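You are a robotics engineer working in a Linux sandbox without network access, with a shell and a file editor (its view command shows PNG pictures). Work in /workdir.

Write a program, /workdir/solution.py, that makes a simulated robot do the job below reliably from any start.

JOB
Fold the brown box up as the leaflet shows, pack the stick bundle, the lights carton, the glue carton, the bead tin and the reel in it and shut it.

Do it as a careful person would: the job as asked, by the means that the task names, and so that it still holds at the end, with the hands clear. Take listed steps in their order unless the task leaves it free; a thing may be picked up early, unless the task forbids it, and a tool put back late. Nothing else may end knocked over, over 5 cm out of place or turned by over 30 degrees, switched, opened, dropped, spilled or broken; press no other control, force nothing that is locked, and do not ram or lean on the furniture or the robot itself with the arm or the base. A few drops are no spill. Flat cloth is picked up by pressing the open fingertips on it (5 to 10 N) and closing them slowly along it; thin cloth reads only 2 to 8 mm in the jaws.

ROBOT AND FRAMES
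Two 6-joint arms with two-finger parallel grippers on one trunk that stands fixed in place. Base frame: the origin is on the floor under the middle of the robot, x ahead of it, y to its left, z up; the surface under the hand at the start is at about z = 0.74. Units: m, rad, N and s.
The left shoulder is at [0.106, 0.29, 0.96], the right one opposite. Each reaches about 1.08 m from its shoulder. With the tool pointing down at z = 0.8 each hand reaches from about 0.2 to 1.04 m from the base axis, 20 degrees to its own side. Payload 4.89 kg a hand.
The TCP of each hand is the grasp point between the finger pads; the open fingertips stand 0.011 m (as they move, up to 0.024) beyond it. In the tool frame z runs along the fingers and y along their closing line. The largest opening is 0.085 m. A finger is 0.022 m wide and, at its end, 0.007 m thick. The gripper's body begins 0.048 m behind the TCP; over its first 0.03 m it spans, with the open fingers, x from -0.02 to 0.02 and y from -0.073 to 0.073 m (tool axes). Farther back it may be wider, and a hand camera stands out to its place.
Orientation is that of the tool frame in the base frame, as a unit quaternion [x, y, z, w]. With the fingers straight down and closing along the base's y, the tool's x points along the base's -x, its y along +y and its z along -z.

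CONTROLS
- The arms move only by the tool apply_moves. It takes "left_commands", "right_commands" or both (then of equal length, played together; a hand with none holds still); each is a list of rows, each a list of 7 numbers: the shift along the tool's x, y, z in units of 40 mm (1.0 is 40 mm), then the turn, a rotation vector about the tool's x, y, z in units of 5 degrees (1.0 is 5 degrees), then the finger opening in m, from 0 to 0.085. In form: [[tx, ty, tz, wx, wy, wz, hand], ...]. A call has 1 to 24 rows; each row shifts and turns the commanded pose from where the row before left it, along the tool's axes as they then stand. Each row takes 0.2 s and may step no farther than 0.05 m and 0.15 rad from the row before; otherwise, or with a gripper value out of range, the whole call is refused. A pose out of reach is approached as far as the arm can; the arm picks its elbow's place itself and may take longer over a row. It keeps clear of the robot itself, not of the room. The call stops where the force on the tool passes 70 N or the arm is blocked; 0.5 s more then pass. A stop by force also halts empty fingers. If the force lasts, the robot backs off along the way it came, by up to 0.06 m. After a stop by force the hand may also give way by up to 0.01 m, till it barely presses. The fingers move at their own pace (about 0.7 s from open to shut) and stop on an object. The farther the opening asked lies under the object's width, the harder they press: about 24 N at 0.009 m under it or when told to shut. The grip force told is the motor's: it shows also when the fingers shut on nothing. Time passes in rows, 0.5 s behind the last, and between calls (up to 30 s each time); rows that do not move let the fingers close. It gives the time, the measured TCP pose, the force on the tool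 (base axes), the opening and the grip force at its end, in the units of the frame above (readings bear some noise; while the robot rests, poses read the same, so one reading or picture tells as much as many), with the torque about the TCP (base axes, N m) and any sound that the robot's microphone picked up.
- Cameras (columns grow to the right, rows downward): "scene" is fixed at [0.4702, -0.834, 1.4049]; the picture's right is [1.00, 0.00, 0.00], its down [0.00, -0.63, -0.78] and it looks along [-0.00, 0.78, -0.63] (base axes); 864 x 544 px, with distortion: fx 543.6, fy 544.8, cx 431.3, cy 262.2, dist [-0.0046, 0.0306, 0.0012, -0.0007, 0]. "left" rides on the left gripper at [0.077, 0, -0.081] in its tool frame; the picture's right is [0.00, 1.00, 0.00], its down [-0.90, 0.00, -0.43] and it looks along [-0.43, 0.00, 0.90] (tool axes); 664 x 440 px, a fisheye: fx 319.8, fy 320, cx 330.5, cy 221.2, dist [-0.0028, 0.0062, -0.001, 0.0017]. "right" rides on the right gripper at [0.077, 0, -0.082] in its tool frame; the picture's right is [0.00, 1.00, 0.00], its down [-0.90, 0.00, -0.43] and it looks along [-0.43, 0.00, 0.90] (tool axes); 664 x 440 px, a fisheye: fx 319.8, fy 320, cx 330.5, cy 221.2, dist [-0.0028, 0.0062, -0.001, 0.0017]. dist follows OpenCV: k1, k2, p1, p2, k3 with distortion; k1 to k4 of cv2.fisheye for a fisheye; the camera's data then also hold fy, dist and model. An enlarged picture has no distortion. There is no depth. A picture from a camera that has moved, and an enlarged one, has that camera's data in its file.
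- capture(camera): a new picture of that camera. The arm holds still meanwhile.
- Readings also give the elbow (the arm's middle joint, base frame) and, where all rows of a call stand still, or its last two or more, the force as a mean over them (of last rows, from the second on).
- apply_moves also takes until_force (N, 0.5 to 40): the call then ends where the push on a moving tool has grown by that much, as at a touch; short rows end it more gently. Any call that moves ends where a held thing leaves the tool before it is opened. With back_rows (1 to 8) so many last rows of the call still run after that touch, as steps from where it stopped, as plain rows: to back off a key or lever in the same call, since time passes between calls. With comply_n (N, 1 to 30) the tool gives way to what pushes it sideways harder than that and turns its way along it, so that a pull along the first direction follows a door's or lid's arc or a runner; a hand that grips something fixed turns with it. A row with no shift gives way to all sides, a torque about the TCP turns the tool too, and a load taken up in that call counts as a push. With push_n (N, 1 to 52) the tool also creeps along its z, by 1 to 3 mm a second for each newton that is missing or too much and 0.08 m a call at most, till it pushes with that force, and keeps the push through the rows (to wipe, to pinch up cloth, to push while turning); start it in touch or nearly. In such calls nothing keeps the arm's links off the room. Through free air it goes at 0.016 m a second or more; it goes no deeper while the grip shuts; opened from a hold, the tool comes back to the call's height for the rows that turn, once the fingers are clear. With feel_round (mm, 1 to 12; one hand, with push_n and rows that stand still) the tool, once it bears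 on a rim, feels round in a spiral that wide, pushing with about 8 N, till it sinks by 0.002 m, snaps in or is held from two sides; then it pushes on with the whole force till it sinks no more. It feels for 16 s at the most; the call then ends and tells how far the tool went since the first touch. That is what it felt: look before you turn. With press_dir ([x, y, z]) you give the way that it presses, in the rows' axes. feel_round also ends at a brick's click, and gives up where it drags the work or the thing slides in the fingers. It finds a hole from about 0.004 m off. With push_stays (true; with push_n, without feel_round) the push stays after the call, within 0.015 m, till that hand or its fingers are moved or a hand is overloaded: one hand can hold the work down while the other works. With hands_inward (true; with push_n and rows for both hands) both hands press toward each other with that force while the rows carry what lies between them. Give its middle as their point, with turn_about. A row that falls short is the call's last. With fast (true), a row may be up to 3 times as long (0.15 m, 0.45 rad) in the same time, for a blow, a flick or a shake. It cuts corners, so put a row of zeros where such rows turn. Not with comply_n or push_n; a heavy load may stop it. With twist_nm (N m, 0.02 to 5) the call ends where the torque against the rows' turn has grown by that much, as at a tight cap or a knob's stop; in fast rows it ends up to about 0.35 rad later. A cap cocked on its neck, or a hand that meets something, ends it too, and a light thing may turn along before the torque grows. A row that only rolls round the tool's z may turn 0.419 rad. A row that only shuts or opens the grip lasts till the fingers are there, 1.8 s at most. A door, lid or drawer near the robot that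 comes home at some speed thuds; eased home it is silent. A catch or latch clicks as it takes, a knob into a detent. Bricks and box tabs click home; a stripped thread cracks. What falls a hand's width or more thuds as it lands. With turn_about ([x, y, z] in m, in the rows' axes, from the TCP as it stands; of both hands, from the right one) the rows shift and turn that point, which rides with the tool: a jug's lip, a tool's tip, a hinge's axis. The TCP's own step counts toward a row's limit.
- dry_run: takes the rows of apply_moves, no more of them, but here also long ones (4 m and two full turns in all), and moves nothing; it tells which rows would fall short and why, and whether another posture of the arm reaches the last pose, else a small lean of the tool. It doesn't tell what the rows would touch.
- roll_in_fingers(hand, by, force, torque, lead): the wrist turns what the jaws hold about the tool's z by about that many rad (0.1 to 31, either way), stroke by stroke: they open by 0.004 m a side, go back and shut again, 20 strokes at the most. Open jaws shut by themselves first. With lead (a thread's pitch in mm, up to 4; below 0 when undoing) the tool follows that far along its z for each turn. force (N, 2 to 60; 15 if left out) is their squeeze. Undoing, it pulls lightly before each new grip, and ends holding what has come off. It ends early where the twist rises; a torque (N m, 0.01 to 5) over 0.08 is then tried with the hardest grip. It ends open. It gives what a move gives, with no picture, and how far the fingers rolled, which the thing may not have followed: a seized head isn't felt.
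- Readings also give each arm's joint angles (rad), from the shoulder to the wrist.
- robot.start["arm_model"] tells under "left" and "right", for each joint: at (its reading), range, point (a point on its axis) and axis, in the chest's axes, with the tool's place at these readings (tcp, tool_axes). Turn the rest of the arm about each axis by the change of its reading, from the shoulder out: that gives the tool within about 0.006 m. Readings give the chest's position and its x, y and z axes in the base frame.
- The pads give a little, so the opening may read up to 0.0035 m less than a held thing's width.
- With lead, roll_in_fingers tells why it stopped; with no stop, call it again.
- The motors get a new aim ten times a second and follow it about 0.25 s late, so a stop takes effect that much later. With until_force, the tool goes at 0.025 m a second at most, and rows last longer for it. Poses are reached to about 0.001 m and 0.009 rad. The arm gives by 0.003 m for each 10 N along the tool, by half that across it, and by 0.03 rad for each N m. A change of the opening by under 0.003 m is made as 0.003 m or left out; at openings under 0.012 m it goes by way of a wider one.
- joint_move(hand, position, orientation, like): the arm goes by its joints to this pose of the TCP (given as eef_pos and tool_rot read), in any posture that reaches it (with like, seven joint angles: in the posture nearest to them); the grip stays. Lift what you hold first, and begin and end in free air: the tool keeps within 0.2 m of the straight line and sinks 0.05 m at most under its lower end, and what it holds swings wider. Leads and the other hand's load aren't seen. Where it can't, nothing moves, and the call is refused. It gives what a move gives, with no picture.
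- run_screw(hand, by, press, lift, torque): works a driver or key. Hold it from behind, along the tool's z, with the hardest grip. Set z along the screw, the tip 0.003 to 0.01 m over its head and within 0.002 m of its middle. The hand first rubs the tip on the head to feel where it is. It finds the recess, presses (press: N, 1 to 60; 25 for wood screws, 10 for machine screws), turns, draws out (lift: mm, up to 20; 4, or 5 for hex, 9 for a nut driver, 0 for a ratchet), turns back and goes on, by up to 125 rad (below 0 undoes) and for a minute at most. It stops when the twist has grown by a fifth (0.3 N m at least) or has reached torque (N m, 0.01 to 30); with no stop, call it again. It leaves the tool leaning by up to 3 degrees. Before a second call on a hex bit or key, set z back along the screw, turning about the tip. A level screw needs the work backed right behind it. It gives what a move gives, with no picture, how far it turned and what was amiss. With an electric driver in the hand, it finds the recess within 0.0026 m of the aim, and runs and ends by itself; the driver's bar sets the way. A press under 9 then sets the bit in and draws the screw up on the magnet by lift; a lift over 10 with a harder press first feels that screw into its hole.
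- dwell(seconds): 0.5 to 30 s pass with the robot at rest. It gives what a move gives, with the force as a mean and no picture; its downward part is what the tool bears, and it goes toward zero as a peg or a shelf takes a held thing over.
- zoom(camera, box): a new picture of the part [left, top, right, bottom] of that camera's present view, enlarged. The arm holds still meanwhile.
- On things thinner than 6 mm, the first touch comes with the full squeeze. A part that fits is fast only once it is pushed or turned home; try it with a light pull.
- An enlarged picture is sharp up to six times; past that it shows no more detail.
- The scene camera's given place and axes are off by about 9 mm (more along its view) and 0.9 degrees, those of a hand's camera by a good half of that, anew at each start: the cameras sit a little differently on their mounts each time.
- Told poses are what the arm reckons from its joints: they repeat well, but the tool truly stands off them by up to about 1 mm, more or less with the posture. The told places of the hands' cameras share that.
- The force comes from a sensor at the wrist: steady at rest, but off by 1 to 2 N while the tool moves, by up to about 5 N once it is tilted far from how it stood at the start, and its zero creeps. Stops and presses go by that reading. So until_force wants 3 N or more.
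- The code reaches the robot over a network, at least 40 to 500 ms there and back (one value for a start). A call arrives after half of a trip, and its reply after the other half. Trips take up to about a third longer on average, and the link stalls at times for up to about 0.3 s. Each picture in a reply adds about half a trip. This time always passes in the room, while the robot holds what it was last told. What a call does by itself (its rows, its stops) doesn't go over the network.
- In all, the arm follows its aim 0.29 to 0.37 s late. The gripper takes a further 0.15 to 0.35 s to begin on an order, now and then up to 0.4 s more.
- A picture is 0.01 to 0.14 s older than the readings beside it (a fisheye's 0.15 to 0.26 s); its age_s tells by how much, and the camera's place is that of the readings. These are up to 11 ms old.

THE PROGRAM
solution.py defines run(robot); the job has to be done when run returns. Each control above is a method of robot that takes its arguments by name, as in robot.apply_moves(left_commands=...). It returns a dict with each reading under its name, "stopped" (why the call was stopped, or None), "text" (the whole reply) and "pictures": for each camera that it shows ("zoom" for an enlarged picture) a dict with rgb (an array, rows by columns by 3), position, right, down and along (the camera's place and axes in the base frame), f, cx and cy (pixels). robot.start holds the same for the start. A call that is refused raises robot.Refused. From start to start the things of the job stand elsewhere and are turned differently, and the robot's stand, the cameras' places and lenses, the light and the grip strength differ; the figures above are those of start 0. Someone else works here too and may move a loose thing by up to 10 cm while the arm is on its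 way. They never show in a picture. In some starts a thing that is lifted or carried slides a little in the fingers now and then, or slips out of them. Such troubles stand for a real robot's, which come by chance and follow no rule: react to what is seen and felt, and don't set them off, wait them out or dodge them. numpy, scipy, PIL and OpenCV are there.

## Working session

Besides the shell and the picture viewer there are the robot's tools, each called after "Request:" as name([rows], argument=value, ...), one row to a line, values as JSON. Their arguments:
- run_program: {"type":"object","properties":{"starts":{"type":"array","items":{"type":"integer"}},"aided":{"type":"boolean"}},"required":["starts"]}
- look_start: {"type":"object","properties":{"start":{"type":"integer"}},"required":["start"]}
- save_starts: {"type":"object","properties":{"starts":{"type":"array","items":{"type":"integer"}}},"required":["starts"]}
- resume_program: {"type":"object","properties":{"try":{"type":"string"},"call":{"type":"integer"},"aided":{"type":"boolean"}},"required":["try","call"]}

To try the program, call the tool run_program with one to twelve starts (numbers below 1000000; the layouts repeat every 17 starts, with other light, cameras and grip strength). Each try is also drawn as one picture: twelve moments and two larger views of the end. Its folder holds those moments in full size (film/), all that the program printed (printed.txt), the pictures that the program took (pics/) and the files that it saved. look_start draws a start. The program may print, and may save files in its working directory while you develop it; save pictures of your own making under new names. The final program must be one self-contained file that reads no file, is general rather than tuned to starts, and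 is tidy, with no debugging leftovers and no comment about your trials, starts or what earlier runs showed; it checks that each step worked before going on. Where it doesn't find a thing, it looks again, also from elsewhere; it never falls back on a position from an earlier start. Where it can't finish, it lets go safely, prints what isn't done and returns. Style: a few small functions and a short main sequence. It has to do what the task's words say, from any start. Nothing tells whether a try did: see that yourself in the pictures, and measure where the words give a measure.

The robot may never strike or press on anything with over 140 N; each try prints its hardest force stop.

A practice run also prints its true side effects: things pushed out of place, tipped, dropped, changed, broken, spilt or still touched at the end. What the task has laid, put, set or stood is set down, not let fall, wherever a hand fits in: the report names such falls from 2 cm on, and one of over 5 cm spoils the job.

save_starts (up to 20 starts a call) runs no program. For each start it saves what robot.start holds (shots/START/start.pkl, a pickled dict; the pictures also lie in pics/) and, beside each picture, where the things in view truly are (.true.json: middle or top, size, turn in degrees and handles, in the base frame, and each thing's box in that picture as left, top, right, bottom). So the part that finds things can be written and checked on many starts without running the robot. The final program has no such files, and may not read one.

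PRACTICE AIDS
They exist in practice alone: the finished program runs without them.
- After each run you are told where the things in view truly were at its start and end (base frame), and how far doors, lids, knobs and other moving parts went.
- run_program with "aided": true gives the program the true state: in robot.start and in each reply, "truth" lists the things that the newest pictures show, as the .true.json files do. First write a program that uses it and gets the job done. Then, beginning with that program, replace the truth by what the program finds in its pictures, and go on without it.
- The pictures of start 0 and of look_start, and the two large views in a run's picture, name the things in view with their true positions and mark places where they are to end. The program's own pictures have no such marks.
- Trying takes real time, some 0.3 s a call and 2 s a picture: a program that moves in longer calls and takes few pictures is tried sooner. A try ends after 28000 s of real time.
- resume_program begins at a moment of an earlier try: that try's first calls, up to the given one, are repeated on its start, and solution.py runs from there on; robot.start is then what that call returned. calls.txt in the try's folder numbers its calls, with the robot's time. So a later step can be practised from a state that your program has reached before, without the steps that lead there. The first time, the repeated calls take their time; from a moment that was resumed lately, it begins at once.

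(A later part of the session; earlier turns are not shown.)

```bash
cd /workdir; cat src/20_view.py src/25_box.py src/30_scene.py
```

```text
# ---------------------------------------------------------------- pictures

def on_table(x, y, angle):
    return pose((x, y, TABLE_Z), rot("z", angle))


def heading(frame):
    return np.degrees(np.arctan2(frame[1, 0], frame[0, 0]))


def apart(one, other, per_degree):
    change = np.linalg.inv(one) @ other
    return np.linalg.norm(change[:3, 3]) + per_degree * abs(heading(change))


class View:
    """A hand camera's picture and its colour classes."""

    def __init__(self, picture, hand, mounts):
        self.lens, self.row, self.mounts = picture, HANDS.index(hand), mounts
        self.told = pose(1000 * np.array(picture["position"]),
                         Rotation.from_matrix(np.transpose([picture[k] for k in ("right", "down", "along")])).as_matrix())
        self.rgb = picture["rgb"].astype(np.float32)
        self.lit = self.rgb.max(2) > 90
        red, green, blue = np.moveaxis(np.log(self.rgb + 5), 2, 0)
        cast = np.median(np.append((red - blue)[self.lit & (red - blue < 0.36)], 0.15)) - 0.15
        self.warmth, self.greenness = red - blue - 0.6 * cast, green - red + 0.27 * cast
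        self.tan = self.lit * np.clip((self.warmth - 0.36) / 0.15, -1, 1)
        verdure = np.minimum(self.greenness + 0.45 * self.warmth - 0.065, 0.36 - self.warmth)
        self.green = (self.rgb.max(2) > 40) * np.clip(verdure / 0.05, -1, 1)

    def camera(self):
        mount = self.mounts[self.row]
        return self.told @ pose(mount[:3], Rotation.from_rotvec(mount[3:], degrees=True).as_matrix())

    def project(self, points):
        local, lens = carry(np.linalg.inv(self.camera()), points), self.lens
        radius = np.hypot(local[..., 0], local[..., 1]) + 1e-9
        angle = np.arctan2(radius, local[..., 2])
        scale = angle * np.polyval([*lens["dist"][::-1], 1], np.minimum(angle, 1.5) ** 2) / radius
        return local[..., :2] * scale[..., None] * (lens["f"], lens["fy"]) + (lens["cx"], lens["cy"])

    def sample(self, layer, pixels):
        return cv2.remap(layer.astype(np.float32), pixels.astype(np.float32), None, cv2.INTER_LINEAR)

    def hull(self, points):
        """How much of each pixel the convex hull of some points covers."""
        corners = cv2.convexHull(np.rint(16 * self.project(points)).astype(np.int32))
        return cv2.fillConvexPoly(np.zeros(self.lit.shape, np.uint8), corners, 255, cv2.LINE_AA, 4) / np.float32(255)

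    def plan(self, layer, frame, half, cell, height=0.0):
        """A layer as seen from straight above, on a level square round a frame; rows run along its y."""
        steps = np.arange(-(half // cell), half // cell + 1) * cell
        x, y = np.meshgrid(steps, steps)
        return self.sample(layer, self.project(carry(frame, np.dstack([x, y, np.full(x.shape, height)]))))


def snap(arms, hand):
    arms.wait(0.5)
    reply = arms.robot.capture(camera=hand)
    note_truth(reply, hand)  # dev
    return View(reply["pictures"][hand], hand, arms.mounts)


def search(layers, points, weights, centre, span, cell, angles):
    """Where near a frame a template of weighted points agrees best with a layer of each view, and how well (1 is fully)."""
    points = np.asarray(points, float)
    rim, size = int(np.hypot(*points.T[:2]).max() // cell) + 1, 2 * (span // cell) + 1
    plans, best = {}, (-1, centre)
    for z in set(points[:, 2]):
        stack = np.array([view.plan(layer, centre, span + rim * cell, cell, z) for view, layer in layers.items()])
        plans[z] = stack.sum(0) / np.maximum((stack != 0).sum(0), 1)
    for angle in angles:
        corners = np.rint((points @ rot("z", angle).T)[:, :2] / cell).astype(int) + rim
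        score = sum(w * plans[z][j:j + size, i:i + size] for (i, j), z, w in zip(corners, points[:, 2], weights))
        j, i = np.array(np.unravel_index(score.argmax(), score.shape)) - size // 2
        if score.max() / len(points) > best[0]:
            best = score.max() / len(points), centre @ pose((i * cell, j * cell, 0), rot("z", angle))
    return best[1], best[0]


def border(corners, spacing):
    """Points along a polygon's edges, and the outward normals there."""
    corners = np.asarray(corners, float)
    edges = np.roll(corners, -1, 0) - corners
    sense = np.sign(cv2.contourArea(corners.astype(np.float32), True))
    points, normals = [], []
    for corner, edge in zip(corners, edges):
        count = int(np.ceil(np.linalg.norm(edge) / spacing))
        points += [(*(corner + edge * (k + 0.5) / count), 0) for k in range(count)]
        normals += [sense * unit(np.array([edge[1], -edge[0], 0]))] * count
    return np.array(points), np.array(normals)


def straddling(points, normals, width):
    """Template of points just inside an outline (weight 1) and just outside it (weight -1)."""
    return np.r_[points - width * normals, points + width * normals], np.repeat([1, -1], len(points))


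def rectangle(left, right, low, high):
    return [(left, low), (right, low), (right, high), (left, high)]


# ---------------------------------------------------------------- the box
# Its frame lies under the middle of the base; y points to the front wall, and the lid lies toward -y.

CARD = 3.0
SIDE_X, WALL_Y, EAR_Y, WING_X = 81.3, 86.7, 83.2, 75.7
LID_Y, FLAP_Y, TUCK = -137.8, -300.8, 42.3


def blank():
    """Each panel's parent, crease (a point on it and the way across it) and outline in the flat blank."""
    panels = {
        "base": (None, (0, -WALL_Y), (0, 1), rectangle(-SIDE_X, SIDE_X, -WALL_Y, WALL_Y)),
        "front": ("base", (0, WALL_Y), (0, 1), rectangle(-83, 83, WALL_Y, 137.6)),
        "rim": ("front", (0, 137.6), (0, 1), rectangle(-79, 79, 137.6, 144.4)),
        "inner": ("rim", (0, 144.4), (0, 1), [(79, 144.4), (76.3, 194), (-76.3, 194), (-79, 144.4)]),
        "back": (None, (0, -WALL_Y), (0, -1), rectangle(-83, 83, LID_Y, -WALL_Y)),
        "lid": ("back", (0, LID_Y), (0, -1), rectangle(-77.5, 77.5, FLAP_Y, LID_Y)),
        "flap": ("lid", (0, FLAP_Y), (0, -1), [(72, FLAP_Y), (-72, FLAP_Y), (-60, -343), (60, -343)])}
    ear = np.array([(84.5, EAR_Y), (131, EAR_Y), (130.7, 123.5), (121, 143), (84.5, 143)])
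    wing = np.array([(WING_X, -143.3), (96, -154), (109, -170), (119.4, -192), (119.2, -277.8), (WING_X, -295)])
    for side in (-1, 1):
        panels["tab", side] = "inner", (0, 194), (0, 1), rectangle(side * 30, side * 62, 193, 196.8)
        panels["side", side] = "base", (side * SIDE_X, 0), (side, 0), rectangle(side * SIDE_X, side * 132.8, -84.7, 84.7)
        panels["wing", side] = "lid", (side * WING_X, 0), (side, 0), wing * (side, 1)
        for end in (-1, 1):
            panels["ear", side, end] = ("side", side), (0, end * EAR_Y), (0, end), ear * (side, end)
    return panels


PANELS = blank()
BORDERS = {name: border(panel[3], 6) for name, panel in PANELS.items()}


def folded(frame, angles):
    """For each panel, the matrix that takes it from the flat blank to where it is."""
    places = {None: frame}
    for name, (parent, point, across, _) in PANELS.items():
        crease = np.array([*point, CARD / 2])
        turn = Rotation.from_rotvec(np.array([across[1], -across[0], 0]) * angles.get(name, 0), degrees=True).as_matrix()
        places[name] = places[parent] @ pose(crease - turn @ crease, turn)
    return places


def silhouette(view, places, names=PANELS):
    mask = np.zeros(view.lit.shape, np.uint8)
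    for name in names:
        for height in (0, CARD):
            pixels = view.project(carry(places[name], BORDERS[name][0] + (0, 0, height)))
            cv2.fillPoly(mask, [np.rint(16 * pixels).astype(np.int32)], 1, shift=4)
    return cv2.morphologyEx(mask, cv2.MORPH_CLOSE, np.ones((3, 3)))


def find_edges(view, places, reach):
    """Pairs points of the box's outline with card-to-table edges up to `reach` pixels off."""
    mask, steps = silhouette(view, places), np.arange(-reach - 3, reach + 3.1, 0.5)
    parts, pixels, ways = [], [], []
    for name, (points, normals) in BORDERS.items():
        low, high, ahead = (view.project(carry(places[name], points + shift))
                            for shift in (0, (0, 0, CARD), np.cross(normals, (0, 0, 1))))
        across = unit(ahead - low) @ [[0, 1], [-1, 0]]
        for way in (across, -across):
            upper = ((high - low) * way).sum(1) > 0
            start = np.where(upper[:, None], high, low)
            line = start[:, None] + steps[:, None] * way[:, None]
            outer = ~view.sample(mask, line[:, (steps > 1.6) & (steps < 6)]).any(1)
            warmth, lit = view.sample(view.warmth, line), view.sample(view.lit, line) > 0.5
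            drop = warmth[:, 4:-8] - warmth[:, 8:-4]
            valid = lit[:, :-12] & lit[:, 12:] & (warmth[:, :-12] > 0.36) & (abs(warmth[:, 12:] - 0.16) < 0.22)
            peak = (drop * valid - 0.005 * abs(steps[6:-6])).argmax(1)[:, None]
            slope = np.maximum(-np.diff(np.take_along_axis(warmth, peak + np.arange(2, 11), 1)), 1e-6) ** 2
            offset = steps[peak + 6] + slope @ np.arange(-1.75, 2, 0.5)[:, None] / slope.sum(1, keepdims=True)
            good = outer & (np.take_along_axis(drop * valid, peak, 1)[:, 0] > 0.18)
            parts.append((name, (points + np.outer(upper, (0, 0, CARD)))[good]))
            pixels.append((start + offset * way)[good])
            ways.append(way[good])
    return parts, np.concatenate(pixels), np.concatenate(ways)


def fit(views, frame, angles, loose=(), calibrate=False):
    """Adjusts the box's place, its loose creases and, if asked, the cameras' mounts to the edges that are seen.

    Returns the frame, the angles and the fewest outline points that lie on an edge in any of the views."""
    spread = np.r_[50, 50, 20, [4] * len(loose), [4, 4, 4, 0.4, 0.4, 0.4] * 2 * calibrate]

    def state(x):
        if calibrate:
            views[0].mounts[:] = x[-12:].reshape(2, 6)
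        return frame @ pose((*x[:2], 0), rot("z", x[2])), {**angles, **{n: angles[n] + d for n, d in zip(loose, x[3:])}}

    def misses(x):
        places = folded(*state(x))
        return [((view.project(np.concatenate([carry(places[name], points) for name, points in parts])) - pixels) * ways).sum(1)
                for view, (parts, pixels, ways) in zip(views, edges)]
    x = np.zeros(len(spread))
    for reach in (14, 6, 3):
        edges = [find_edges(view, folded(*state(x)), reach) for view in views]
        x = least_squares(lambda x: np.concatenate(misses(x) + [x / spread]), x, loss="cauchy", f_scale=reach / 4,
                          x_scale=np.minimum(spread, 3), max_nfev=12).x
    return (*state(x), min(int((abs(miss) < 1.3).sum()) for miss in misses(x)))


def align(view, frame, angles):
    """The box's place to a few millimetres, also if it has been moved some way."""
    shape = (view.plan(silhouette(view, folded(frame, angles)), frame, 520, 4) > 0.5).astype(np.uint8)
    bands = [np.argwhere(band)[::7, ::-1] * 4 - 520
             for band in (shape - cv2.erode(shape, np.ones((7, 7))), cv2.dilate(shape, np.ones((7, 7))) - shape)]
    points = np.pad(np.concatenate(bands), ((0, 0), (0, 1)))
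    return search({view: view.tan}, points, np.repeat([1, -1], [len(b) for b in bands]), frame, 140, 4, range(-30, 31, 2))[0]


def crease_angle(view, frame, angles, name):
    """The angle of a crease at which the box covers most card and least table; the expected one where all are alike."""
    def cover(angle):
        return view.tan[silhouette(view, folded(frame, {**angles, name: angle})) > 0].sum() - abs(angle - angles[name])
    return max(range(0, 111, 5), key=cover)


class Box:
    """Where the box is and how its panels stand, as the hand cameras last saw it."""

    def __init__(self, arms, place):
        self.arms, self.place = arms, place
        self.frame, self.angles = place["box"], dict.fromkeys(PANELS, 0.0)

    def view(self, hand, point, yaw=0.0):
        self.arms.hover(self.frame, yaw, **{hand: point})
        return snap(self.arms, hand)

    def measure(self, view, expected=()):
        """Measures the box anew, and the creases named with their expected angles; tells how far it had moved."""
        angles = {**self.angles, **dict(expected)}
        loose = {*expected, *(n for n in (("side", 1), ("side", -1), "base", "back") if 5 < angles[n] != 90)}
        frame, _, agreeing = fit([view], align(view, self.frame, angles), angles, loose)
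        for name in expected:
            angles[name] = crease_angle(view, frame, angles, name)
        frame, angles, agreeing = fit([view], frame, angles, loose)
        note_look(self, frame, angles, agreeing)  # dev
        if agreeing < 45:
            return None
        before, self.frame, self.angles = self.frame, frame, angles
        return apart(before, frame, 2)

    def look(self, hand, y=0.0, expected=()):
        """Measures the box from above, and from other places if the first picture is unclear."""
        low = self.arms.travel_height - TABLE_Z + 40
        for point in ((-10, y, low), (-50, y, low + 70), (30, y, low + 110)):
            moved = self.measure(self.view(hand, point), expected)
            if moved is not None:
                return moved
        raise Failed("the box could not be made out")

    def park(self, *hands):
        for hand in hands:
            self.arms.rise(hand)
        self.arms.hover(self.frame, **{h: (-20, 300 * SIDES[h], 250) for h in hands})

    def calibrate(self):
        """Finds how the cameras sit on their mounts, from pictures of the blank from far apart and turned about."""
        views = []
        for hand, side in SIDES.items():
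            x, y, _ = from_base(hand, self.frame[:3, 3])
            facing = np.degrees(np.arctan2(y, x)) - heading(self.frame) + 12 * side
            views += [self.view(hand, (0, y * side - 40, z), yaw)
                      for y, z, yaw in ((210, 230, 0), (60, 260, facing + 100), (60, 260, facing - 100), (-40, 180, 0))]
            self.park(hand)
        self.arms.mounts[:] = 0
        self.frame, _, agreeing = fit(views, align(views[-1], self.frame, self.angles), self.angles, calibrate=True)
        note_look(self, self.frame, self.angles, agreeing); log("mount", self.arms.mounts.ravel())  # dev
        if agreeing < 60:
            raise Failed("the pictures of the blank do not agree")


# ---------------------------------------------------------------- the workplace

TABLE = rectangle(-400, 400, -655, 655)
TRAY = rectangle(-95, 95, -150, 150)
LEAFLET_DRAWINGS = ((100, 43, 53, 32), (-100, 41, 37, 30), (-152, 121, 45, 27), (54, 120, 30, 26), (149, 190, 42, 17))


def locate(views, layer, template, angles, cell=8):
    """Searches the whole workplace coarsely, then finely round the best place."""
    layers = {view: getattr(view, layer) for view in views}
    frame, _ = search(layers, *template, on_table(650, -50, 0), 72 * cell, cell, angles)
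    return search(layers, *template, frame, 30, 3, np.arange(-4, 4.1, 0.5))


def table_template():
    points, weights = straddling(*border(TABLE, 40), 12)
    near = points[:, 0] < 100
    return points[near], -weights[near]


def leaflet_template():
    """Points in and around the brown drawings of the leaflet, which leans back from its foot at x = 0."""
    points, weights = [], []
    for y, z, half_width, half_height in LEAFLET_DRAWINGS:
        for size, weight in ((0.6, 1), (1.45, -1)):
            for angle in range(0, 360, 45):
                height = 10 * round((z + size * half_height * sin(angle)) / 10)
                points.append((0.577 * height, y + size * half_width * cos(angle), height))
                weights.append(weight)
    return points, weights


def blank_template():
    points, normals = (np.concatenate(parts) for parts in zip(*(border(p[3], 20) for p in PANELS.values())))
    outer = [all(cv2.pointPolygonTest(np.float32(p[3]), tuple(point[:2]), False) < 0 for p in PANELS.values())
             for point in points + 10 * normals]
    return straddling(points[outer], normals[outer], 10)


def survey(arms):
    """Finds the table, the leaflet, the tray and the flat box; looks from elsewhere if one of them stays unclear."""
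    wanted = {"table": ("tan", table_template(), range(-88, 90, 2)),
              "leaflet": ("tan", leaflet_template(), range(-80, 81, 4)),
              "tray": ("green", straddling(*border(TRAY, 25), 12), range(-90, 90, 5)),
              "box": ("tan", blank_template(), range(-80, 81, 3))}
    views = []
    for x, y in ((430, 280), (360, 200), (520, 360)):
        for tilt in (10, -30):
            arms.travel(**{h: (pose((x, y * SIDES[h], 1200), leaned(0, tilt)), 0.0) for h in HANDS})
            views += [snap(arms, h) for h in HANDS]
        found = {name: locate(views, *how) for name, how in wanted.items()}
        log({k: (F[:2, 3].round(), round(heading(F), 1), round(float(q), 2)) for k, (F, q) in found.items()})  # dev
        unclear = [name for name, (_, score) in found.items() if score < 0.35]
        if not unclear:
            return {name: frame for name, (frame, _) in found.items()}
    raise Failed("could not find the " + " or the ".join(unclear))
```

```bash
cd /workdir; cat src/50_pack.py src/70_main.py
```

```text
# ---------------------------------------------------------------- packing

THINGS = {  # colour, size (the jaws close along its y), place and turn in the box
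    "stick bundle": ("wood", (113, 33, 20), (0, -60, 0)),
    "lights carton": ("blue", (38, 64, 20), (-45, 10, 0)),
    "glue carton": ("yellow", (76, 24, 19), (20, 16.5, 0)),
    "bead tin": ("red", (39, 39, 19), (22, -19.5, 90)),
    "reel": ("wood", (36, 36, 20), (20, 51, 90))}
HOVER = pose((0, 0, -70))


def typical(layer, where, otherwise):
    return np.median(layer[where]) if where.any() else otherwise


def colour_layer(view, colour, box):
    """1 where a thing of that colour may lie, -1 where not, 0 where the picture cannot tell.

    What is warmer than the table, or paler than the tray or the card, is wood, or else a label or glare."""
    redness, yellowness, bright = -view.greenness, view.warmth + view.greenness, view.rgb.max(2)
    classes = {"blue": yellowness < -0.06, "red": redness - 0.6 * yellowness > 0.25,
               "green": (redness < -0.05) & (yellowness < 0.45), "yellow": yellowness - 1.5 * redness > 0.38}
    kind = np.select(list(classes.values()), list(classes), "plain")
    plain, places = kind == "plain", folded(box.frame, box.angles)
    dim = (bright < 45) | plain & (bright < 0.45 * np.percentile(bright, 90))
    lid = silhouette(view, places, ["back", "lid", "flap", ("wing", 1), ("wing", -1)]) > 0
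    walls = silhouette(view, places, list(PANELS)[1:]) > 0
    bottom = (silhouette(view, places, ["base"]) > 0) & ~walls
    tray, table = (view.hull(carry(box.place[name], border(np.array(outline) * part, 30)[0])) > 0
                   for name, outline, part in (("tray", TRAY, 0.9), ("table", TABLE, 0.97)))
    layer = np.where(kind == colour, 1.0, -1.0)
    paleness = np.clip((typical(view.warmth, bottom & plain, 0) - view.warmth - 0.1) / 0.1, -1, 1)
    if colour == "wood":
        stand = [(x, y, z) for y in range(-220, 221, 55) for x, z in ((-10, 0), (75, 140), (150, 270), (200, 0))]
        ground = typical(view.warmth, table & plain & ~dim & (view.warmth < 0.36), 0.2)
        layer[plain & (view.warmth > ground + 0.17)] = 1
        layer = np.select([lid, bottom & plain, walls & plain], [0, paleness, np.maximum(paleness, 0)], layer)
        layer[~table | (view.hull(carry(box.place["leaflet"], stand)) > 0)] = 0
    else:
        layer[bottom & plain & (paleness == 1)] = 0
    layer[dim] = 0
    layer[tray & plain & ~walls & (bright > 1.5 * typical(bright, tray, 0))] = colour == "wood"
    return layer.astype(np.float32)


class Thing:
    """One of the things to be packed, and where the left hand's camera last saw it."""

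    def __init__(self, name, box, things):
        self.name, self.box, self.arms, self.things = name, box, box.arms, things
        self.colour, self.size, self.spot = THINGS[name]
        self.round = self.size[0] == self.size[1]
        self.frame, self.width, self.packed = None, 0.0, False

    def footprint(self):
        x, y = self.size[0] / 2, self.size[1] / 2
        return [(x * cos(a), y * sin(a)) for a in range(0, 360, 15)] if self.round else rectangle(-x, x, -y, y)

    def mask(self, view, frame):
        points = np.r_[border(self.footprint(), 12)[0], np.pad(self.footprint(), ((0, 0), (0, 1)))]
        return view.hull(carry(frame, np.r_[points, points + (0, 0, self.size[2])]))

    def layer(self, view):
        """Its colour in a view, less the things that are easier to tell."""
        layer = colour_layer(view, self.colour, self.box)
        for other in self.things[:self.things.index(self)]:
            if other.frame is not None:
                layer = np.minimum(layer, 1 - other.mask(view, other.frame))
        return layer

    def refine(self, layers, frame):
        """Shifts and turns the thing's outline till it covers most of its colour."""
        layers = {view: cv2.GaussianBlur(layer, None, 1.5) for view, layer in layers.items()}

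        def moved(x):
            return frame @ pose((*x[:2], 0), rot("z", 0 if self.round else x[2]))

        def misfit(x):
            return -sum((layer * self.mask(view, moved(x))).sum() for view, layer in layers.items())
        options = {"initial_simplex": 4 * np.eye(4, 3, -1), "xatol": 0.1, "fatol": 2}
        return moved(minimize(misfit, np.zeros(3), method="Nelder-Mead", options=options).x)

    def sight(self, views, centre):
        """Searches the views round a frame; tells whether the thing is there."""
        layers = {view: self.layer(view) for view in views}
        points, weights = straddling(*border(self.footprint(), 8), 6)
        turns = [0] if self.round else range(-90, 90, 6)
        frame, score = search(layers, points + (0, 0, 0.7 * self.size[2]), weights, centre, 220, 4, turns)
        if score > 0.55:
            self.frame = self.refine(layers, frame)
        note_thing(self, self.frame if score > 0.55 else None, score)  # dev
        return score > 0.55

    def sight_all(self, views, centre):
        """Places all things that are still to be packed; tells whether this one was seen."""
        return self in [thing for thing in self.things if not thing.packed and thing.sight(views, centre)]

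    def find(self):
        """Looks over the tray first, then all round; each time from two places, because of glare."""
        tray, box = self.box.place["tray"][:2, 3], self.box.frame[:2, 3]
        for centre in (tray, box, (tray + box) / 2, tray - (120, 0), tray + (0, 150), tray + (120, 0), box - (150, 0)):
            frame, views = on_table(*centre, 0) @ pose((0, 0, CARD)), []
            for y in (-60, 60):
                self.arms.hover(frame, left=(10, y, 280))
                views.append(snap(self.arms, "left"))
            if self.sight_all(views, frame):
                return
        raise Failed(f"the {self.name} was not to be seen")

    def is_before_fingers(self):
        view = snap(self.arms, "left")
        layer = self.layer(view)
        seen = self.refine({view: layer}, self.frame)
        inside = layer[(self.mask(view, seen) > 0.5) & (layer != 0)]
        note_thing(self, seen, (inside == 1).sum() / (1 + len(inside)), "at")  # dev
        return apart(self.frame, seen, 0.5) < 8 and (inside == 1).sum() > 0.25 * len(inside)

    def obstacles(self, leeway=0):
        """Points on the outlines of the other things and, with some leeway, on the box's walls."""
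        outlines = [(t.frame, t.footprint()) for t in self.things if t is not self and t.frame is not None]
        outlines += [(self.box.frame, rectangle(-82 - d, 82 + d, -84 - d, 84 + d)) for d in {-leeway, leeway}]
        return np.concatenate([carry(frame, border(corners, 6)[0]) for frame, corners in outlines])

    def jaw_room(self, matrix, obstacles):
        half = np.array([11, self.size[1] / 2 + 21])
        return outside(matrix, np.eye(4), obstacles, -half, half).min()

    def grasp(self, frame, turns, obstacles=((0, 0, 0),)):
        """The TCP pose round the thing, lying at a frame, that has most room and that the arm reaches best."""
        def ease(matrix):
            camera = carry(matrix, [(-15, 0, -98), (65, 0, -98)]) - (0, 0, TABLE_Z)
            return (min(reach_margin("left", matrix), clearance(self.box.place, np.eye(4), camera, 40),
                        4 * self.jaw_room(matrix, obstacles), 40)
                    - 0.1 * abs(posture("left", matrix)[2] - posture("left", self.arms.aim["left"][0])[2]))
        return max((tips(frame, (0, 0, 5), leaned(yaw=turn), self.size[1])[0] for turn in turns), key=ease)

    def hover(self, grip, opening):
        self.arms.glide(left=self.arms.over("left", (grip @ HOVER, opening), (grip @ HOVER)[2, 3]))

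    def nudge(self, turns):
        """Drags the thing by its top to the nearest place where the jaws have room."""
        arms, half, obstacles = self.arms, np.array(self.size[:2]) / 2, self.obstacles(16)
        solid = np.r_[self.obstacles(), carry(self.box.place["tray"], border(0.96 * np.array(TRAY), 6)[0])]

        def merit(shift):
            frames = [pose(part * shift) @ self.frame for part in (0, 0.5, 1)]
            gaps = [outside(frame, np.eye(4), solid, -half, half).min() for frame in frames]
            return (min(self.jaw_room(self.grasp(frames[-1], turns, obstacles), obstacles), 10)
                    - 0.1 * np.linalg.norm(shift) + 3 * min(0, min(gaps) - min(gaps[0], 3)))
        shift = max((r * np.array([cos(a), sin(a), 0]) for r in (12, 24, 36, 50) for a in range(0, 360, 20)), key=merit)
        log("  nudge", shift, merit(shift))  # dev
        top = tips(pose(self.frame[:3, 3]), (0, 0, self.size[2]), arms.aim["left"][0][:3, :3], 0)
        arms.glide(left=[shifted(top, (0, 0, 40))] * 3)
        if arms.go(touch=4, left=shifted(top, (0, 0, -10))):
            arms.go(step=5, left=[shifted(arms.aim["left"], by + (0, 0, -2)) for by in (0 * shift, 1.1 * shift)])
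            self.frame = pose(shift) @ self.frame

    def approach(self):
        """Hovers over the thing and looks again, until it lies still and free; returns the pose to grip it in."""
        turns = range(0, 360, 30 if self.round else 180)
        for _ in range(6):
            before = self.frame
            self.hover(self.grasp(before, turns, self.obstacles(16)), min(self.size[1] + 30, 85))
            self.sight_all([snap(self.arms, "left")], before)
            grip = self.grasp(self.frame, turns, self.obstacles(16))
            if apart(before, self.frame, 0.5) < 20:
                if self.jaw_room(grip, self.obstacles(16)) > 0:
                    break
                self.nudge(turns)
        return grip

    def pick(self):
        """Takes the thing and lifts it; returns the pose it was gripped in and how far it sits off the fingers' middle."""
        arms, width, grip = self.arms, self.size[1], self.approach()
        arms.glide(left=[(grip @ pose((0, 0, -45)), width + 18)])
        arms.go(touch=5, left=(grip, width + 18))
        if arms.tcp("left")[2, 3] - grip[2, 3] > 6 or not self.is_before_fingers():
            raise Failed(f"the {self.name} was no longer where it had been seen")
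        arms.go(left=[(arms.aim["left"][0], 0)] * 3)
        show(arms, self.frame, "grip", ["left"])  # dev
        self.width = arms.opening("left")
        if not min(self.size) - 5 < self.width < width + 3:
            raise Failed(f"the {self.name} is not between the fingers")
        arms.carrying = True
        arms.go(step=20, left=[(grip @ HOVER, 0)] * 3)
        frame, view = arms.tcp("left") @ np.linalg.inv(tips(np.eye(4), (0, 0, 5), DOWN, width)[0]), snap(arms, "left")
        seen = self.refine({view: self.layer(view)}, frame)
        note_thing(self, seen, 0, "held")  # dev
        return grip, (np.linalg.inv(seen) @ frame)[0, 3]

    def is_held(self):
        return abs(self.arms.opening("left") - self.width) < 6

    def lower(self, grip):
        """Lowers the thing on a pose; tells whether it came to rest there."""
        touched = self.arms.go(touch=4, left=(grip @ pose((0, 0, 6)), 0))
        show(self.arms, self.frame, "set", ["left"])  # dev
        return touched and self.arms.tcp("left")[2, 3] - grip[2, 3] < 16 and self.is_held()

    def release(self):
        self.arms.carrying = False
        opened = self.arms.aim["left"][0], self.size[1] + 7
        self.arms.go(step=15, left=[opened] * 4 + [shifted(opened, (0, 0, 90))])

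    def put(self, offset):
        """Carries the thing over its place, looks at the box once more and lowers the thing; tells whether it rests there."""
        for _ in range(3):
            self.frame = self.box.frame @ pose((*self.spot[:2], CARD), rot("z", self.spot[2]))
            goal = self.grasp(self.frame, (0, 180)) @ pose((-offset, 0, 0))
            self.hover(goal, 0)
            if (self.box.measure(snap(self.arms, "right")) or 0) < 4:
                break
        return self.lower(goal)


def pack(box, thing):
    """Sets a thing in its place in the box, or back where it lay if it does not get there."""
    thing.find()
    try:
        grip, offset = thing.pick()
        thing.packed = thing.put(offset)
        if not thing.packed and thing.is_held():
            thing.hover(grip, 0)
            thing.lower(grip)
    finally:
        box.arms.carrying &= thing.is_held()
    thing.release()
    if not thing.packed:
        raise Failed(f"the {thing.name} did not come to rest on the bottom of the box")


# ---------------------------------------------------------------- the job

def persist(box, what, task, *args):
    """Tries a step a few times; after a failure the hands draw back and the box is looked at anew."""
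    box.arms.reserve = 0.0
    for attempt in range(5):
        try:
            log("==", what, box.arms.reading["time_s"], "call", CALLS[0])  # dev
            if attempt:
                box.arms.let_go()
                box.park(*HANDS)
                box.look("right")
                box.park("right")
            return task(box, *args)
        except Failed as failure:
            why = failure
            log("FAILED", why)  # dev
            box.arms.reserve += 20 * isinstance(failure, OutOfReach)
    raise Failed(f"{what}, and all that follows ({why})")


def get_ready(box):
    box.park(*HANDS)
    box.look("right")
    make_room(box, ("side", 1))
    box.park("right")
    box.calibrate()


def fold_pack_and_shut(arms):
    box, things = Box(arms, survey(arms)), []
    pickle.dump(box.place, open("place.pkl", "wb"))  # dev
    listed = [Thing(name, box, things) for name in THINGS]
    things += sorted(listed, key=lambda thing: thing.colour == "wood")
    persist(box, "measuring the box", get_ready)
    for step in list(STEPS)[:-1]:
        persist(box, f"folding {step}", fold, step)
    persist(box, "making room", make_room, "finish")
    box.park("right")
    for thing in listed:
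        persist(box, f"packing the {thing.name}", pack, thing)
    persist(box, "shutting the lid", shut)


def run(robot):
    robot = Counting(robot)  # dev
    arms = Arms(robot)
    try:
        fold_pack_and_shut(arms)
    except (Failed, robot.Refused) as why:
        print("Not done:", why)
        log("END", why)  # dev
        with suppress(Failed, robot.Refused):
            arms.let_go()
    report(arms)  # dev
```

```bash
cd /workdir; cat src/35_room.py src/40_fold.py
```

```text
def holder(hand, x, y, lean):
    """Where and how a hand holds the box down: leaning to its own side, camera outward."""
    side = SIDES[hand]
    return hand, (x, y, CARD), leaned(-lean * side, 0, -90 * side)


def ear_push(side, end, angle):
    """Where and how a fingertip pushes an ear: low down, so that its side wall is not pushed over."""
    along = np.array([-side * sin(angle), end * cos(angle), 0])
    normal = np.array([side * cos(angle), end * sin(angle), 0])
    lean = np.interp(angle, [-18, 20, 75, 110, 150], [5, 12, 24, 24, 18])
    half = 11 * abs(normal[0]) + 9 * abs(normal[1])
    corner = np.array([side * (SIDE_X + 1), end * EAR_Y, 5 + half * sin(lean)])
    turn = Rotation.from_rotvec(np.cross([0, 0, 1], normal) * lean, degrees=True).as_matrix()
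    return corner + 44 * along + (CARD / 2 + half * cos(lean)) * normal, turn @ DOWN


def steps():
    """The steps in their order; for each the holding hand's pose, then the other poses that need most room."""
    table = {}
    for side in (1, -1):
        table["side", side] = [holder("left", -45 * side, 35, 35), ("right", (150.8 * side, 35, 0), DOWN),
                               ("right", (142 * side, 35, 5), leaned(-10 * side))]
    for side, end in ((-1, 1), (-1, -1), (1, -1), (1, 1)):
        hand, other = HANDS[::end]
        table["ear", side, end] = [holder(other, 0, -25 * end, 22),
                                   *((hand, *ear_push(side, end, angle)) for angle in range(-24, 151, 29))]
    table["front"] = [holder("right", 0, -20, 30), ("left", (0, 212, 0), leaned(yaw=-90)),
                      ("left", (0, 200, 20), leaned(-26, -10, -90)), ("left", (-35, 75, 60), leaned(0, -15)),
                      ("right", (45, 20, 80), leaned(15, 10, 90))]
    table["back"] = [holder("left", 0, 25, 20), ("right", (0, -361, 0), leaned(yaw=90)),
                     ("right", (0, -340, 60), leaned(32, 0, 90))]
    table["wing", 1] = [("left", (-25, -230, CARD), leaned(-22, -25)), ("right", (137.4, -235, 0), DOWN),
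                        ("right", (45, -235, 20), DOWN), ("left", (0, -10, 110), leaned(-10, 0, -90))]
    table["wing", -1] = [holder("left", 35, -195, 27), ("right", (-137.4, -225, 0), DOWN),
                         ("right", (-128, -225, 5), leaned(10))]
    table["flap"] = [holder("left", 0, -195, 27), ("right", (0, -361, 0), leaned(yaw=90)),
                     ("right", (0, -290, 40), DOWN)]
    table["finish"] = [("left", (0, -60, 10), DOWN), ("left", (22, -20, 10), leaned(yaw=-90)),
                       ("left", (0, 105, 55), leaned(-40, 0, -90)), ("left", (0, 50, 53), leaned(-8, 0, -90)),
                       *(("right", (0, y, z), leaned(35)) for y, z in ((-380, 60), (-240, 170), (-130, 190), (-60, 110)))]
    return table


STEPS = steps()


def outside(frame, boxes, points, low, high):
    """How far points of the box's frame lie outside a rectangle of another frame, for many places of the box."""
    relative = np.linalg.inv(frame) @ boxes
    local = points @ np.swapaxes(relative[..., :2, :3], -1, -2) + relative[..., None, :2, 3]
    return np.maximum(low - local, local - high).max(-1)


def clearance(place, boxes, points, radius):
    """The least gap between balls that ride with the box and the leaflet, the filled tray or the robot's bench."""
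    points = np.asarray(points, float)
    foot = np.c_[0.577 * np.maximum(points[:, 2] - 0.5 * radius, 0), np.full(len(points), -210)]
    tray = outside(place["tray"], boxes, points, TRAY[0], TRAY[2]) + 1000 * (points[:, 2] - radius > 35)
    bench = outside(np.eye(4), boxes, points, (-999, -999), (160, 999)) + 1000 * (points[:, 2] - radius > 60)
    return np.min([outside(place["leaflet"], boxes, points, foot, (193, 210)), tray, bench], (0, -1)) - radius


def support(place, boxes, points):
    return -outside(place["table"], boxes, np.asarray(points, float), TABLE[0], TABLE[2]).max(-1)


def reach_margin(hand, matrix):
    """How far a pose is from the arm's limits and from the other arm's base."""
    radius, _, twist = posture(hand, matrix)
    stretch, other = posture(hand, pose((0, 0, 70)) @ matrix)[1], posture(HANDS[hand == "left"], matrix)[0]
    return np.min([radius - 278, 812 - stretch, 3 * (172 - abs(twist)), (other - 310) / 2], 0)


def room_to_lie(box, boxes):
    places = folded(np.eye(4), {**box.angles, "base": 0, "back": 0})
    outline = np.concatenate([carry(places[name], np.r_[np.c_[panel[3], np.zeros(len(panel[3]))], border(panel[3], 25)[0]])
                              for name, panel in PANELS.items() if name[0] != "tab" and name not in ("base", "rim")])
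    feet = (-70, 70, 0), (70, 70, 0), (0, -200, 0)
    return np.minimum(clearance(box.place, boxes, outline, 0), support(box.place, boxes, feet))


def room_to_work(box, boxes, step):
    place, held = box.place, np.array(STEPS[step][0][1])
    margins = [support(place, boxes, [held + (x, 0, 0) for x in (-45, 45)])]
    for hand, point, rotation in STEPS[step]:
        margins.append(reach_margin(hand, boxes @ tips(np.eye(4), point, rotation, 0)[0]) - box.arms.reserve)
        margins.append(clearance(place, boxes, [point + rotation @ (0, y, 0) for y in (-15, 15)], 13))
        margins.append(clearance(place, boxes, [point + rotation @ (x, 0, -122) for x in (-15, 65)], 40))
        if point[2] == 0:
            margins.append(support(place, boxes, [point + rotation @ (0, y, 0) for y in (-21, 21)]))
    return np.min(margins, 0)


def best_place(box, step):
    """A place for the box that has room for this step, serves the next ones too and is not far off."""
    turns = np.arange(-45, 46, 5.0) if box.angles["back"] < 10 else np.zeros(1)
    x, y, turn = np.meshgrid(np.arange(-200, 201, 10.0), np.arange(-200, 201, 10.0), turns, indexing="ij")

    def moved(x, y, turn):
        spin = pose(rotation=rot("z", 90)) - np.diag([0, 0, 1, 1])
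        matrix = np.multiply.outer(cos(turn), np.diag([1, 1, 0, 0])) + np.multiply.outer(sin(turn), spin) + np.diag([0, 0, 1, 1])
        matrix[..., 0, 3], matrix[..., 1, 3] = x, y
        return box.frame @ matrix
    boxes, order = moved(x, y, turn), list(STEPS)
    lying = room_to_lie(box, boxes)
    score = -0.05 * np.hypot(x, y) - 0.2 * abs(turn) - 8 * (np.hypot(x, y) + abs(turn) > 0) - 8 * (turn != 0)
    for later, name in enumerate(order[order.index(step):]):
        margin = np.clip(np.minimum(lying, room_to_work(box, boxes, name)), -60, 14)
        score += 4 * margin + 8 * np.minimum(margin - 4, 0) if later == 0 else 0.3 * 0.8 ** later * margin
        if step == "back":
            score += 2 * np.minimum(margin.max((0, 1)), 10)
    parts = np.linspace(0, 1, 8)
    for k in np.argsort(-score, None):
        way = room_to_lie(box, moved(parts * x.flat[k], parts * y.flat[k], parts * turn.flat[k]))
        if way.min() >= min(way[0], 3) - 1:
            return boxes.reshape(-1, 4, 4)[k]


def press_down(arms, depth, **waypoints):
    """Lands fingertips on the card; a touch on the way down means that the box is not where it was seen."""
    arms.travel(**{h: shifted(w, (0, 0, 65)) for h, w in waypoints.items()})
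    if arms.go(touch=8, **{h: shifted(w, (0, 0, 7)) for h, w in waypoints.items()}):
        raise Failed("the box was not where it had been seen")
    arms.go(step=5, **{h: shifted(w, (0, 0, -depth)) for h, w in waypoints.items()})


def slide(box, goal):
    """Drags the box under lightly pressing fingertips; the second hand, on the lid, turns it."""
    spots = {"left": (0, 15, CARD), "right": (0, -235, CARD)} if box.angles["back"] < 10 else {"left": (-12, -19, CARD)}
    press_down(box.arms, 3.2, **{h: within_reach(h, box.frame, spot) for h, spot in spots.items()})
    start, turn = box.frame, heading(goal) - heading(box.frame)
    with suppress(Failed):  # if the drag is cut short, the look that follows tells how far it got
        for part in np.linspace(0, 1.06, 2 + int(apart(start, goal, 4) / 30))[1:]:
            box.frame = on_table(*(start[:2, 3] + part * (goal - start)[:2, 3]), heading(start) + part * turn)
            box.arms.go(step=8, **{h: shifted(within_reach(h, box.frame, spots[h]), (0, 0, -3.2)) for h in spots})
    box.arms.go(step=10, **{h: shifted(box.arms.aim[h], (0, 0, 20)) for h in spots})
    box.park(*spots)
    box.look("right")


def make_room(box, step, least=6):
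    """Slides the box to where the step has room, if it lacks that where the box lies."""
    def room(frame):
        return min(room_to_lie(box, frame), room_to_work(box, frame, step))
    if room(box.frame) >= least and step != "back":
        return
    goal = best_place(box, step)
    log("room", step, round(room(box.frame)), "->", goal[:2, 3].round(), round(heading(goal)), round(room(goal)))  # dev
    for _ in range(8):
        off = np.linalg.norm(goal[:2, 3] - box.frame[:2, 3])
        if off < 3 or off < 25 and room(box.frame) >= min(6, room(goal) - 3) and abs(heading(goal) - heading(box.frame)) < 4:
            return
        box.park("right")
        slide(box, goal)
        if box.angles["back"] >= 10:
            goal = best_place(box, step)


# ---------------------------------------------------------------- folding

class Scoop:
    """Lifts the free edge of a panel with two fingertips and swings the panel about its crease.

    Its frame lies on the table under the crease, with x pointing from the free edge to the crease."""

    OPENING, SPAN = 30.0, 43.0

    def __init__(self, box, step, most_lean):
        self.arms, self.most_lean, self.angle = box.arms, most_lean, box.angles[step]
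        self.hand, point, rotation = STEPS[step][1]
        crease, across = (np.array([*part, 0]) for part in PANELS[step][1:3])
        distance = (point - crease) @ across
        local = pose(point - distance * across, rot("z", np.degrees(np.arctan2(-across[1], -across[0]))))
        self.frame, self.reach, self.upright = box.frame @ local, distance - 18, local[:3, :3].T @ rotation

    def at(self, x, z, yaw=0.0, roll=0.0, lean=0.0, finger=0.0, depth=0.0):
        rotation = rot("z", -yaw) @ rot("x", roll) @ rot("y", -min(lean, self.most_lean)) @ self.upright
        corner = self.upright.T @ (11, finger * self.SPAN / 2, depth)
        return tips(self.frame, (x, finger * self.SPAN / 2, z), rotation, self.OPENING, corner)

    def on_arc(self, angle, short=0.0, lean=0.0, depth=0.0, **how):
        radius = self.reach - short
        return self.at(-radius * cos(angle) - 1.5 * sin(angle), 1.5 + radius * sin(angle) - 1.5 * cos(angle),
                       lean=lean, depth=depth, **how)

    def go(self, path, step=6.0):
        self.arms.go(step=step, **{self.hand: path})

    def swing(self, arc, step=6.0):
        self.go([self.on_arc(*at) for at in arc], step)

    def push(self):
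        return -(self.frame[:3, 0] @ self.arms.force(self.hand))

    def lift_edge(self):
        """One finger presses on the edge and drags it up while the other stays low, swings in and takes over."""
        first = {"yaw": 4.0, "finger": 1}
        self.arms.travel(**{self.hand: self.at(-self.reach - 7, 10, **first)})
        if self.angle > 20:
            return
        self.go(self.at(-self.reach - 6, -0.8, **first), 4)
        show(self.arms, self.frame, "down", [self.hand])  # dev
        idle, x = self.push(), -self.reach + 3.5
        for _ in range(4):
            self.go(self.at(x, -0.8, **first), 4)
            show(self.arms, self.frame, "edge", [self.hand])  # dev
            missing = 13 - (self.push() - idle)
            if missing < 2:
                break
            x += min(missing / 3, 2.5)
        else:
            raise Failed("a fingertip missed the edge of the card")
        roll = np.degrees(np.arcsin(7.5 / self.SPAN))
        self.go([self.at(x, -0.8 + 7.5 * k / 2, roll=roll * k / 2, **first) for k in (1, 2)]
                + [self.at(x - 3, 8, yaw=-6, roll=roll, lean=6, finger=1)])
        self.frame = self.frame @ pose((x + self.reach - 5, 0, 0))
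        self.go([self.on_arc(np.degrees(height / self.reach), short, lean, 6, roll=r, finger=-1, yaw=-10)
                 for height, short, r, lean in ((10, 4.5, roll, 13), (16, 4, roll, 22), (24, 3, 0, 27))])
        show(self.arms, self.frame, "lifted", [self.hand])  # dev


def overfold(box, step, top):
    """Folds a short panel well past its place and holds it there, since it springs back by two fifths."""
    scoop = Scoop(box, step, 0)
    scoop.lift_edge()
    scoop.swing([(48, 2, 0, 7), (60, 0, 0, 9), (72, 0, 0, 10)] + [(a, 11.5) for a in (*range(88, top, 16), top)])
    show(box.arms, scoop.frame, "top", [scoop.hand])  # dev
    box.arms.wait(12)
    scoop.swing([(a, 11.5) for a in range(top - 20, int(0.6 * top) - 35, -15)], 10)


def fold_ear(box, step):
    def at(angle, lift=0.0):
        return shifted(tips(box.frame, *ear_push(*step[1:], angle), 0), (0, 0, lift))
    arms, hand = box.arms, STEPS[step][1][0]
    arms.travel(**{hand: at(-24, 12)})
    arms.go(step=8, **{hand: [at(a) for a in range(-18, 151, 12)]})
    show(arms, box.frame, "ear", [hand])  # dev
    arms.wait(12)
    arms.go(step=12, **{hand: [at(a) for a in range(135, 59, -15)] + [at(60, 80)]})


def raise_front(box, step):
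    scoop = Scoop(box, step, 90)
    scoop.lift_edge()
    scoop.swing([(22, 3, 27, 7), (35, 2, 25, 8), (50, 1, 22, 10), (70, 0, 18, 12)] + [(a, 14, 15) for a in (85, 95, 102)], 8)
    box.arms.wait(5)
    scoop.swing([(a, 14, 15) for a in (85, 70, 55, 42)], 10)


def astride(box, y, z, opening, lean=0.0):
    """Waypoint with the fingers on either side of the front wall, given by the tip of the inner one."""
    return tips(box.frame, (-35, y, z), rot("y", -15) @ leaned(-lean), opening, (0, -opening / 2, 0))


def roll_front(box):
    """One finger leads the inner wall over the ears, the other backs the front wall; then they pinch.

    The path spirals inward, so that the crease of the inner wall takes more of the bend than that of the rim."""
    arms, at = box.arms, partial(astride, box)
    if box.angles["inner"] < 20:
        path = [at(WALL_Y + 98 * cos(a) + 12, 2 + 98 * sin(a), 44, 5) for a in (box.angles["front"] - 15, 65, 80)]
        path += [at(y, z, 44) for y, z in ((94, 104), (75, 102), (60, 91), (51, 75), (49, 58))]
    else:
        path = [at(y, 77, 60, 40) for y in (100, 72, 54, 46)] + [at(46, 66, 54, 25), at(49, 56, 46, 5)]
    arms.travel(left=path[0])
    box.angles.update(rim=45, inner=55)
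    arms.go(step=5, left=path[1:])
    arms.go(step=2.5, left=[at(*point) for point in ((51, 49, 40), (55, 42, 34), (65, 33, 24), (74, 29, 14.5))])
    for z in range(30, 47, 4):  # pulling up frees tabs that have dug into the bottom
        arms.go(left=[(at(79, z, 9.5)[0], 5.0)] * 4)
        show(arms, box.frame, "pinch", ["left"])  # dev
        if arms.opening("left") < 11.5:
            return arms.go(left=(arms.tcp("left"), 5.0))
    raise Failed("the inner wall did not close on the ears")


def lock_front(box):
    """Presses the rim of the pinched wall down, so that the tabs go into their slots."""
    def at(y, z):
        return tips(box.frame, (45, y, z), rot("y", 10) @ leaned(15, 0, 90), 0)
    arms = box.arms
    arms.go(step=20, right=shifted(arms.aim["right"], (0, 0, 70)))
    arms.glide(right=[at(20, 110), at(81, 80)])
    idle = arms.force("right")[2]
    for z in range(52, 25, -2):
        arms.go(step=4, right=at(81, z))
        show(arms, box.frame, f"z{z}", ["right"], quiet=True)  # dev
        if arms.force("right")[2] - idle > (38 if arms.clicked else 52):
            break
    arms.go(left=[(arms.aim["left"][0], 30.0)] * 4)
    arms.go(step=4, right=[at(81, z - 2)] * 3)
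    show(arms, box.frame, "home", ["right"])  # dev
    arms.go(step=15, right=[at(81, 80), at(-30, 160)])


def fold_front(box, step):
    if box.angles["front"] < 35:
        raise_front(box, step)
        box.look("left", 110, {"front": 55})
    if box.angles["front"] < 35:
        raise Failed("the front wall did not come up")
    box.arms.clicked = False
    try:
        roll_front(box)
        lock_front(box)
    finally:
        if not box.arms.clicked:  # a wall that springs back would cling to the fingers
            box.arms.go(step=5, left=astride(box, 14, 40, 85))
    box.angles.update({name: 90 for name in ("rim", "inner", ("side", 1), ("side", -1), ("ear", 1, 1), ("ear", -1, 1))})
    box.park("right")


def raise_back(box, step):
    scoop = Scoop(box, step, 90)
    scoop.lift_edge()
    scoop.swing([(a, 2, lean, depth) for a, lean, depth in
                 ((10, 30, 10), (20, 32, 14), (30, 32, 16), (40, 30, 18), (50, 25, 18), (60, 20, 20), (70, 15, 20))]
                + [(a, 22, 12) for a in (80, 90, 103)], 15)
    box.arms.travel_height = 970
    box.arms.wait(12)
    scoop.swing([(a, 22, 12) for a in (90, 78, 66, 54)] + [(45, 10, 30), (36, 10, 30), (33, -25, 30)], 20)


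def lid_sweep(box, step):
    """Waypoints by which the holding hand lays the raised lid flat on the table."""
    _, (x, y, _), rotation = STEPS[step][0]
    return [tips(box.frame, rot("x", -angle) @ (x, y + WALL_Y, 9) - (0, WALL_Y, 0), rotation, 0)
            for angle in (75, 60, 45, 30, 15, 5, 0)]


def level_base(box):
    """Laying the lid flat rocks the tray up; a light push on the front wall brings it back if it stays there."""
    path = [tips(box.frame, rot("x", angle) @ (0, 170, 56) - (0, WALL_Y, 0), leaned(-10, 0, -90), 0) for angle in range(46, 0, -9)]
    box.arms.travel(left=path[0])
    box.arms.go(step=10, left=path)
    box.park("left")
    box.angles.update(base=0, back=30)
    box.look("right", -40)


def fold(box, step):
    """One crease: make room, hold the box down, look, fold, look again and let go."""
    action, expected, least = {
        "side": (partial(overfold, top=146), 82, 72), "ear": (fold_ear, 86, 60), "front": (fold_front, 90, 84),
        "back": (raise_back, 40, 22), "wing": (partial(overfold, top=160), 93, 87),
        "flap": (partial(overfold, top=100), 56, 45)}[step if isinstance(step, str) else step[0]]
    arms, ((holding, point, rotation), (working, *_), *_) = box.arms, STEPS[step]
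    on_lid = PANELS[step][0] == "lid"
    beside = (-330 if on_lid else 85 * SIDES[working])
    make_room(box, step)
    box.park(working)
    if on_lid:
        sweep = lid_sweep(box, step)
        arms.travel(**{holding: sweep[0]})
        arms.go(step=12, **{holding: sweep})
        arms.go(step=5, **{holding: shifted(sweep[-1], (0, 0, -18))})
        box.angles.update(base=30, back=0)
    else:
        press_down(arms, 8, **{holding: tips(box.frame, point, rotation, 0)})
    show(arms, box.frame, "held", [holding])  # dev
    try:
        if box.look(working, beside) > 20:
            raise Failed("the box was moved")
        action(box, step)
        box.look(working, beside, {step: expected})
    finally:
        box.park(working)
        if on_lid:
            arms.go(step=10, **{holding: sweep[::-1]})
            level_base(box)
        box.park(holding)
    if box.angles[step] < least:
        raise Failed(f"{step} stands at only {box.angles[step]:.0f} degrees")
```

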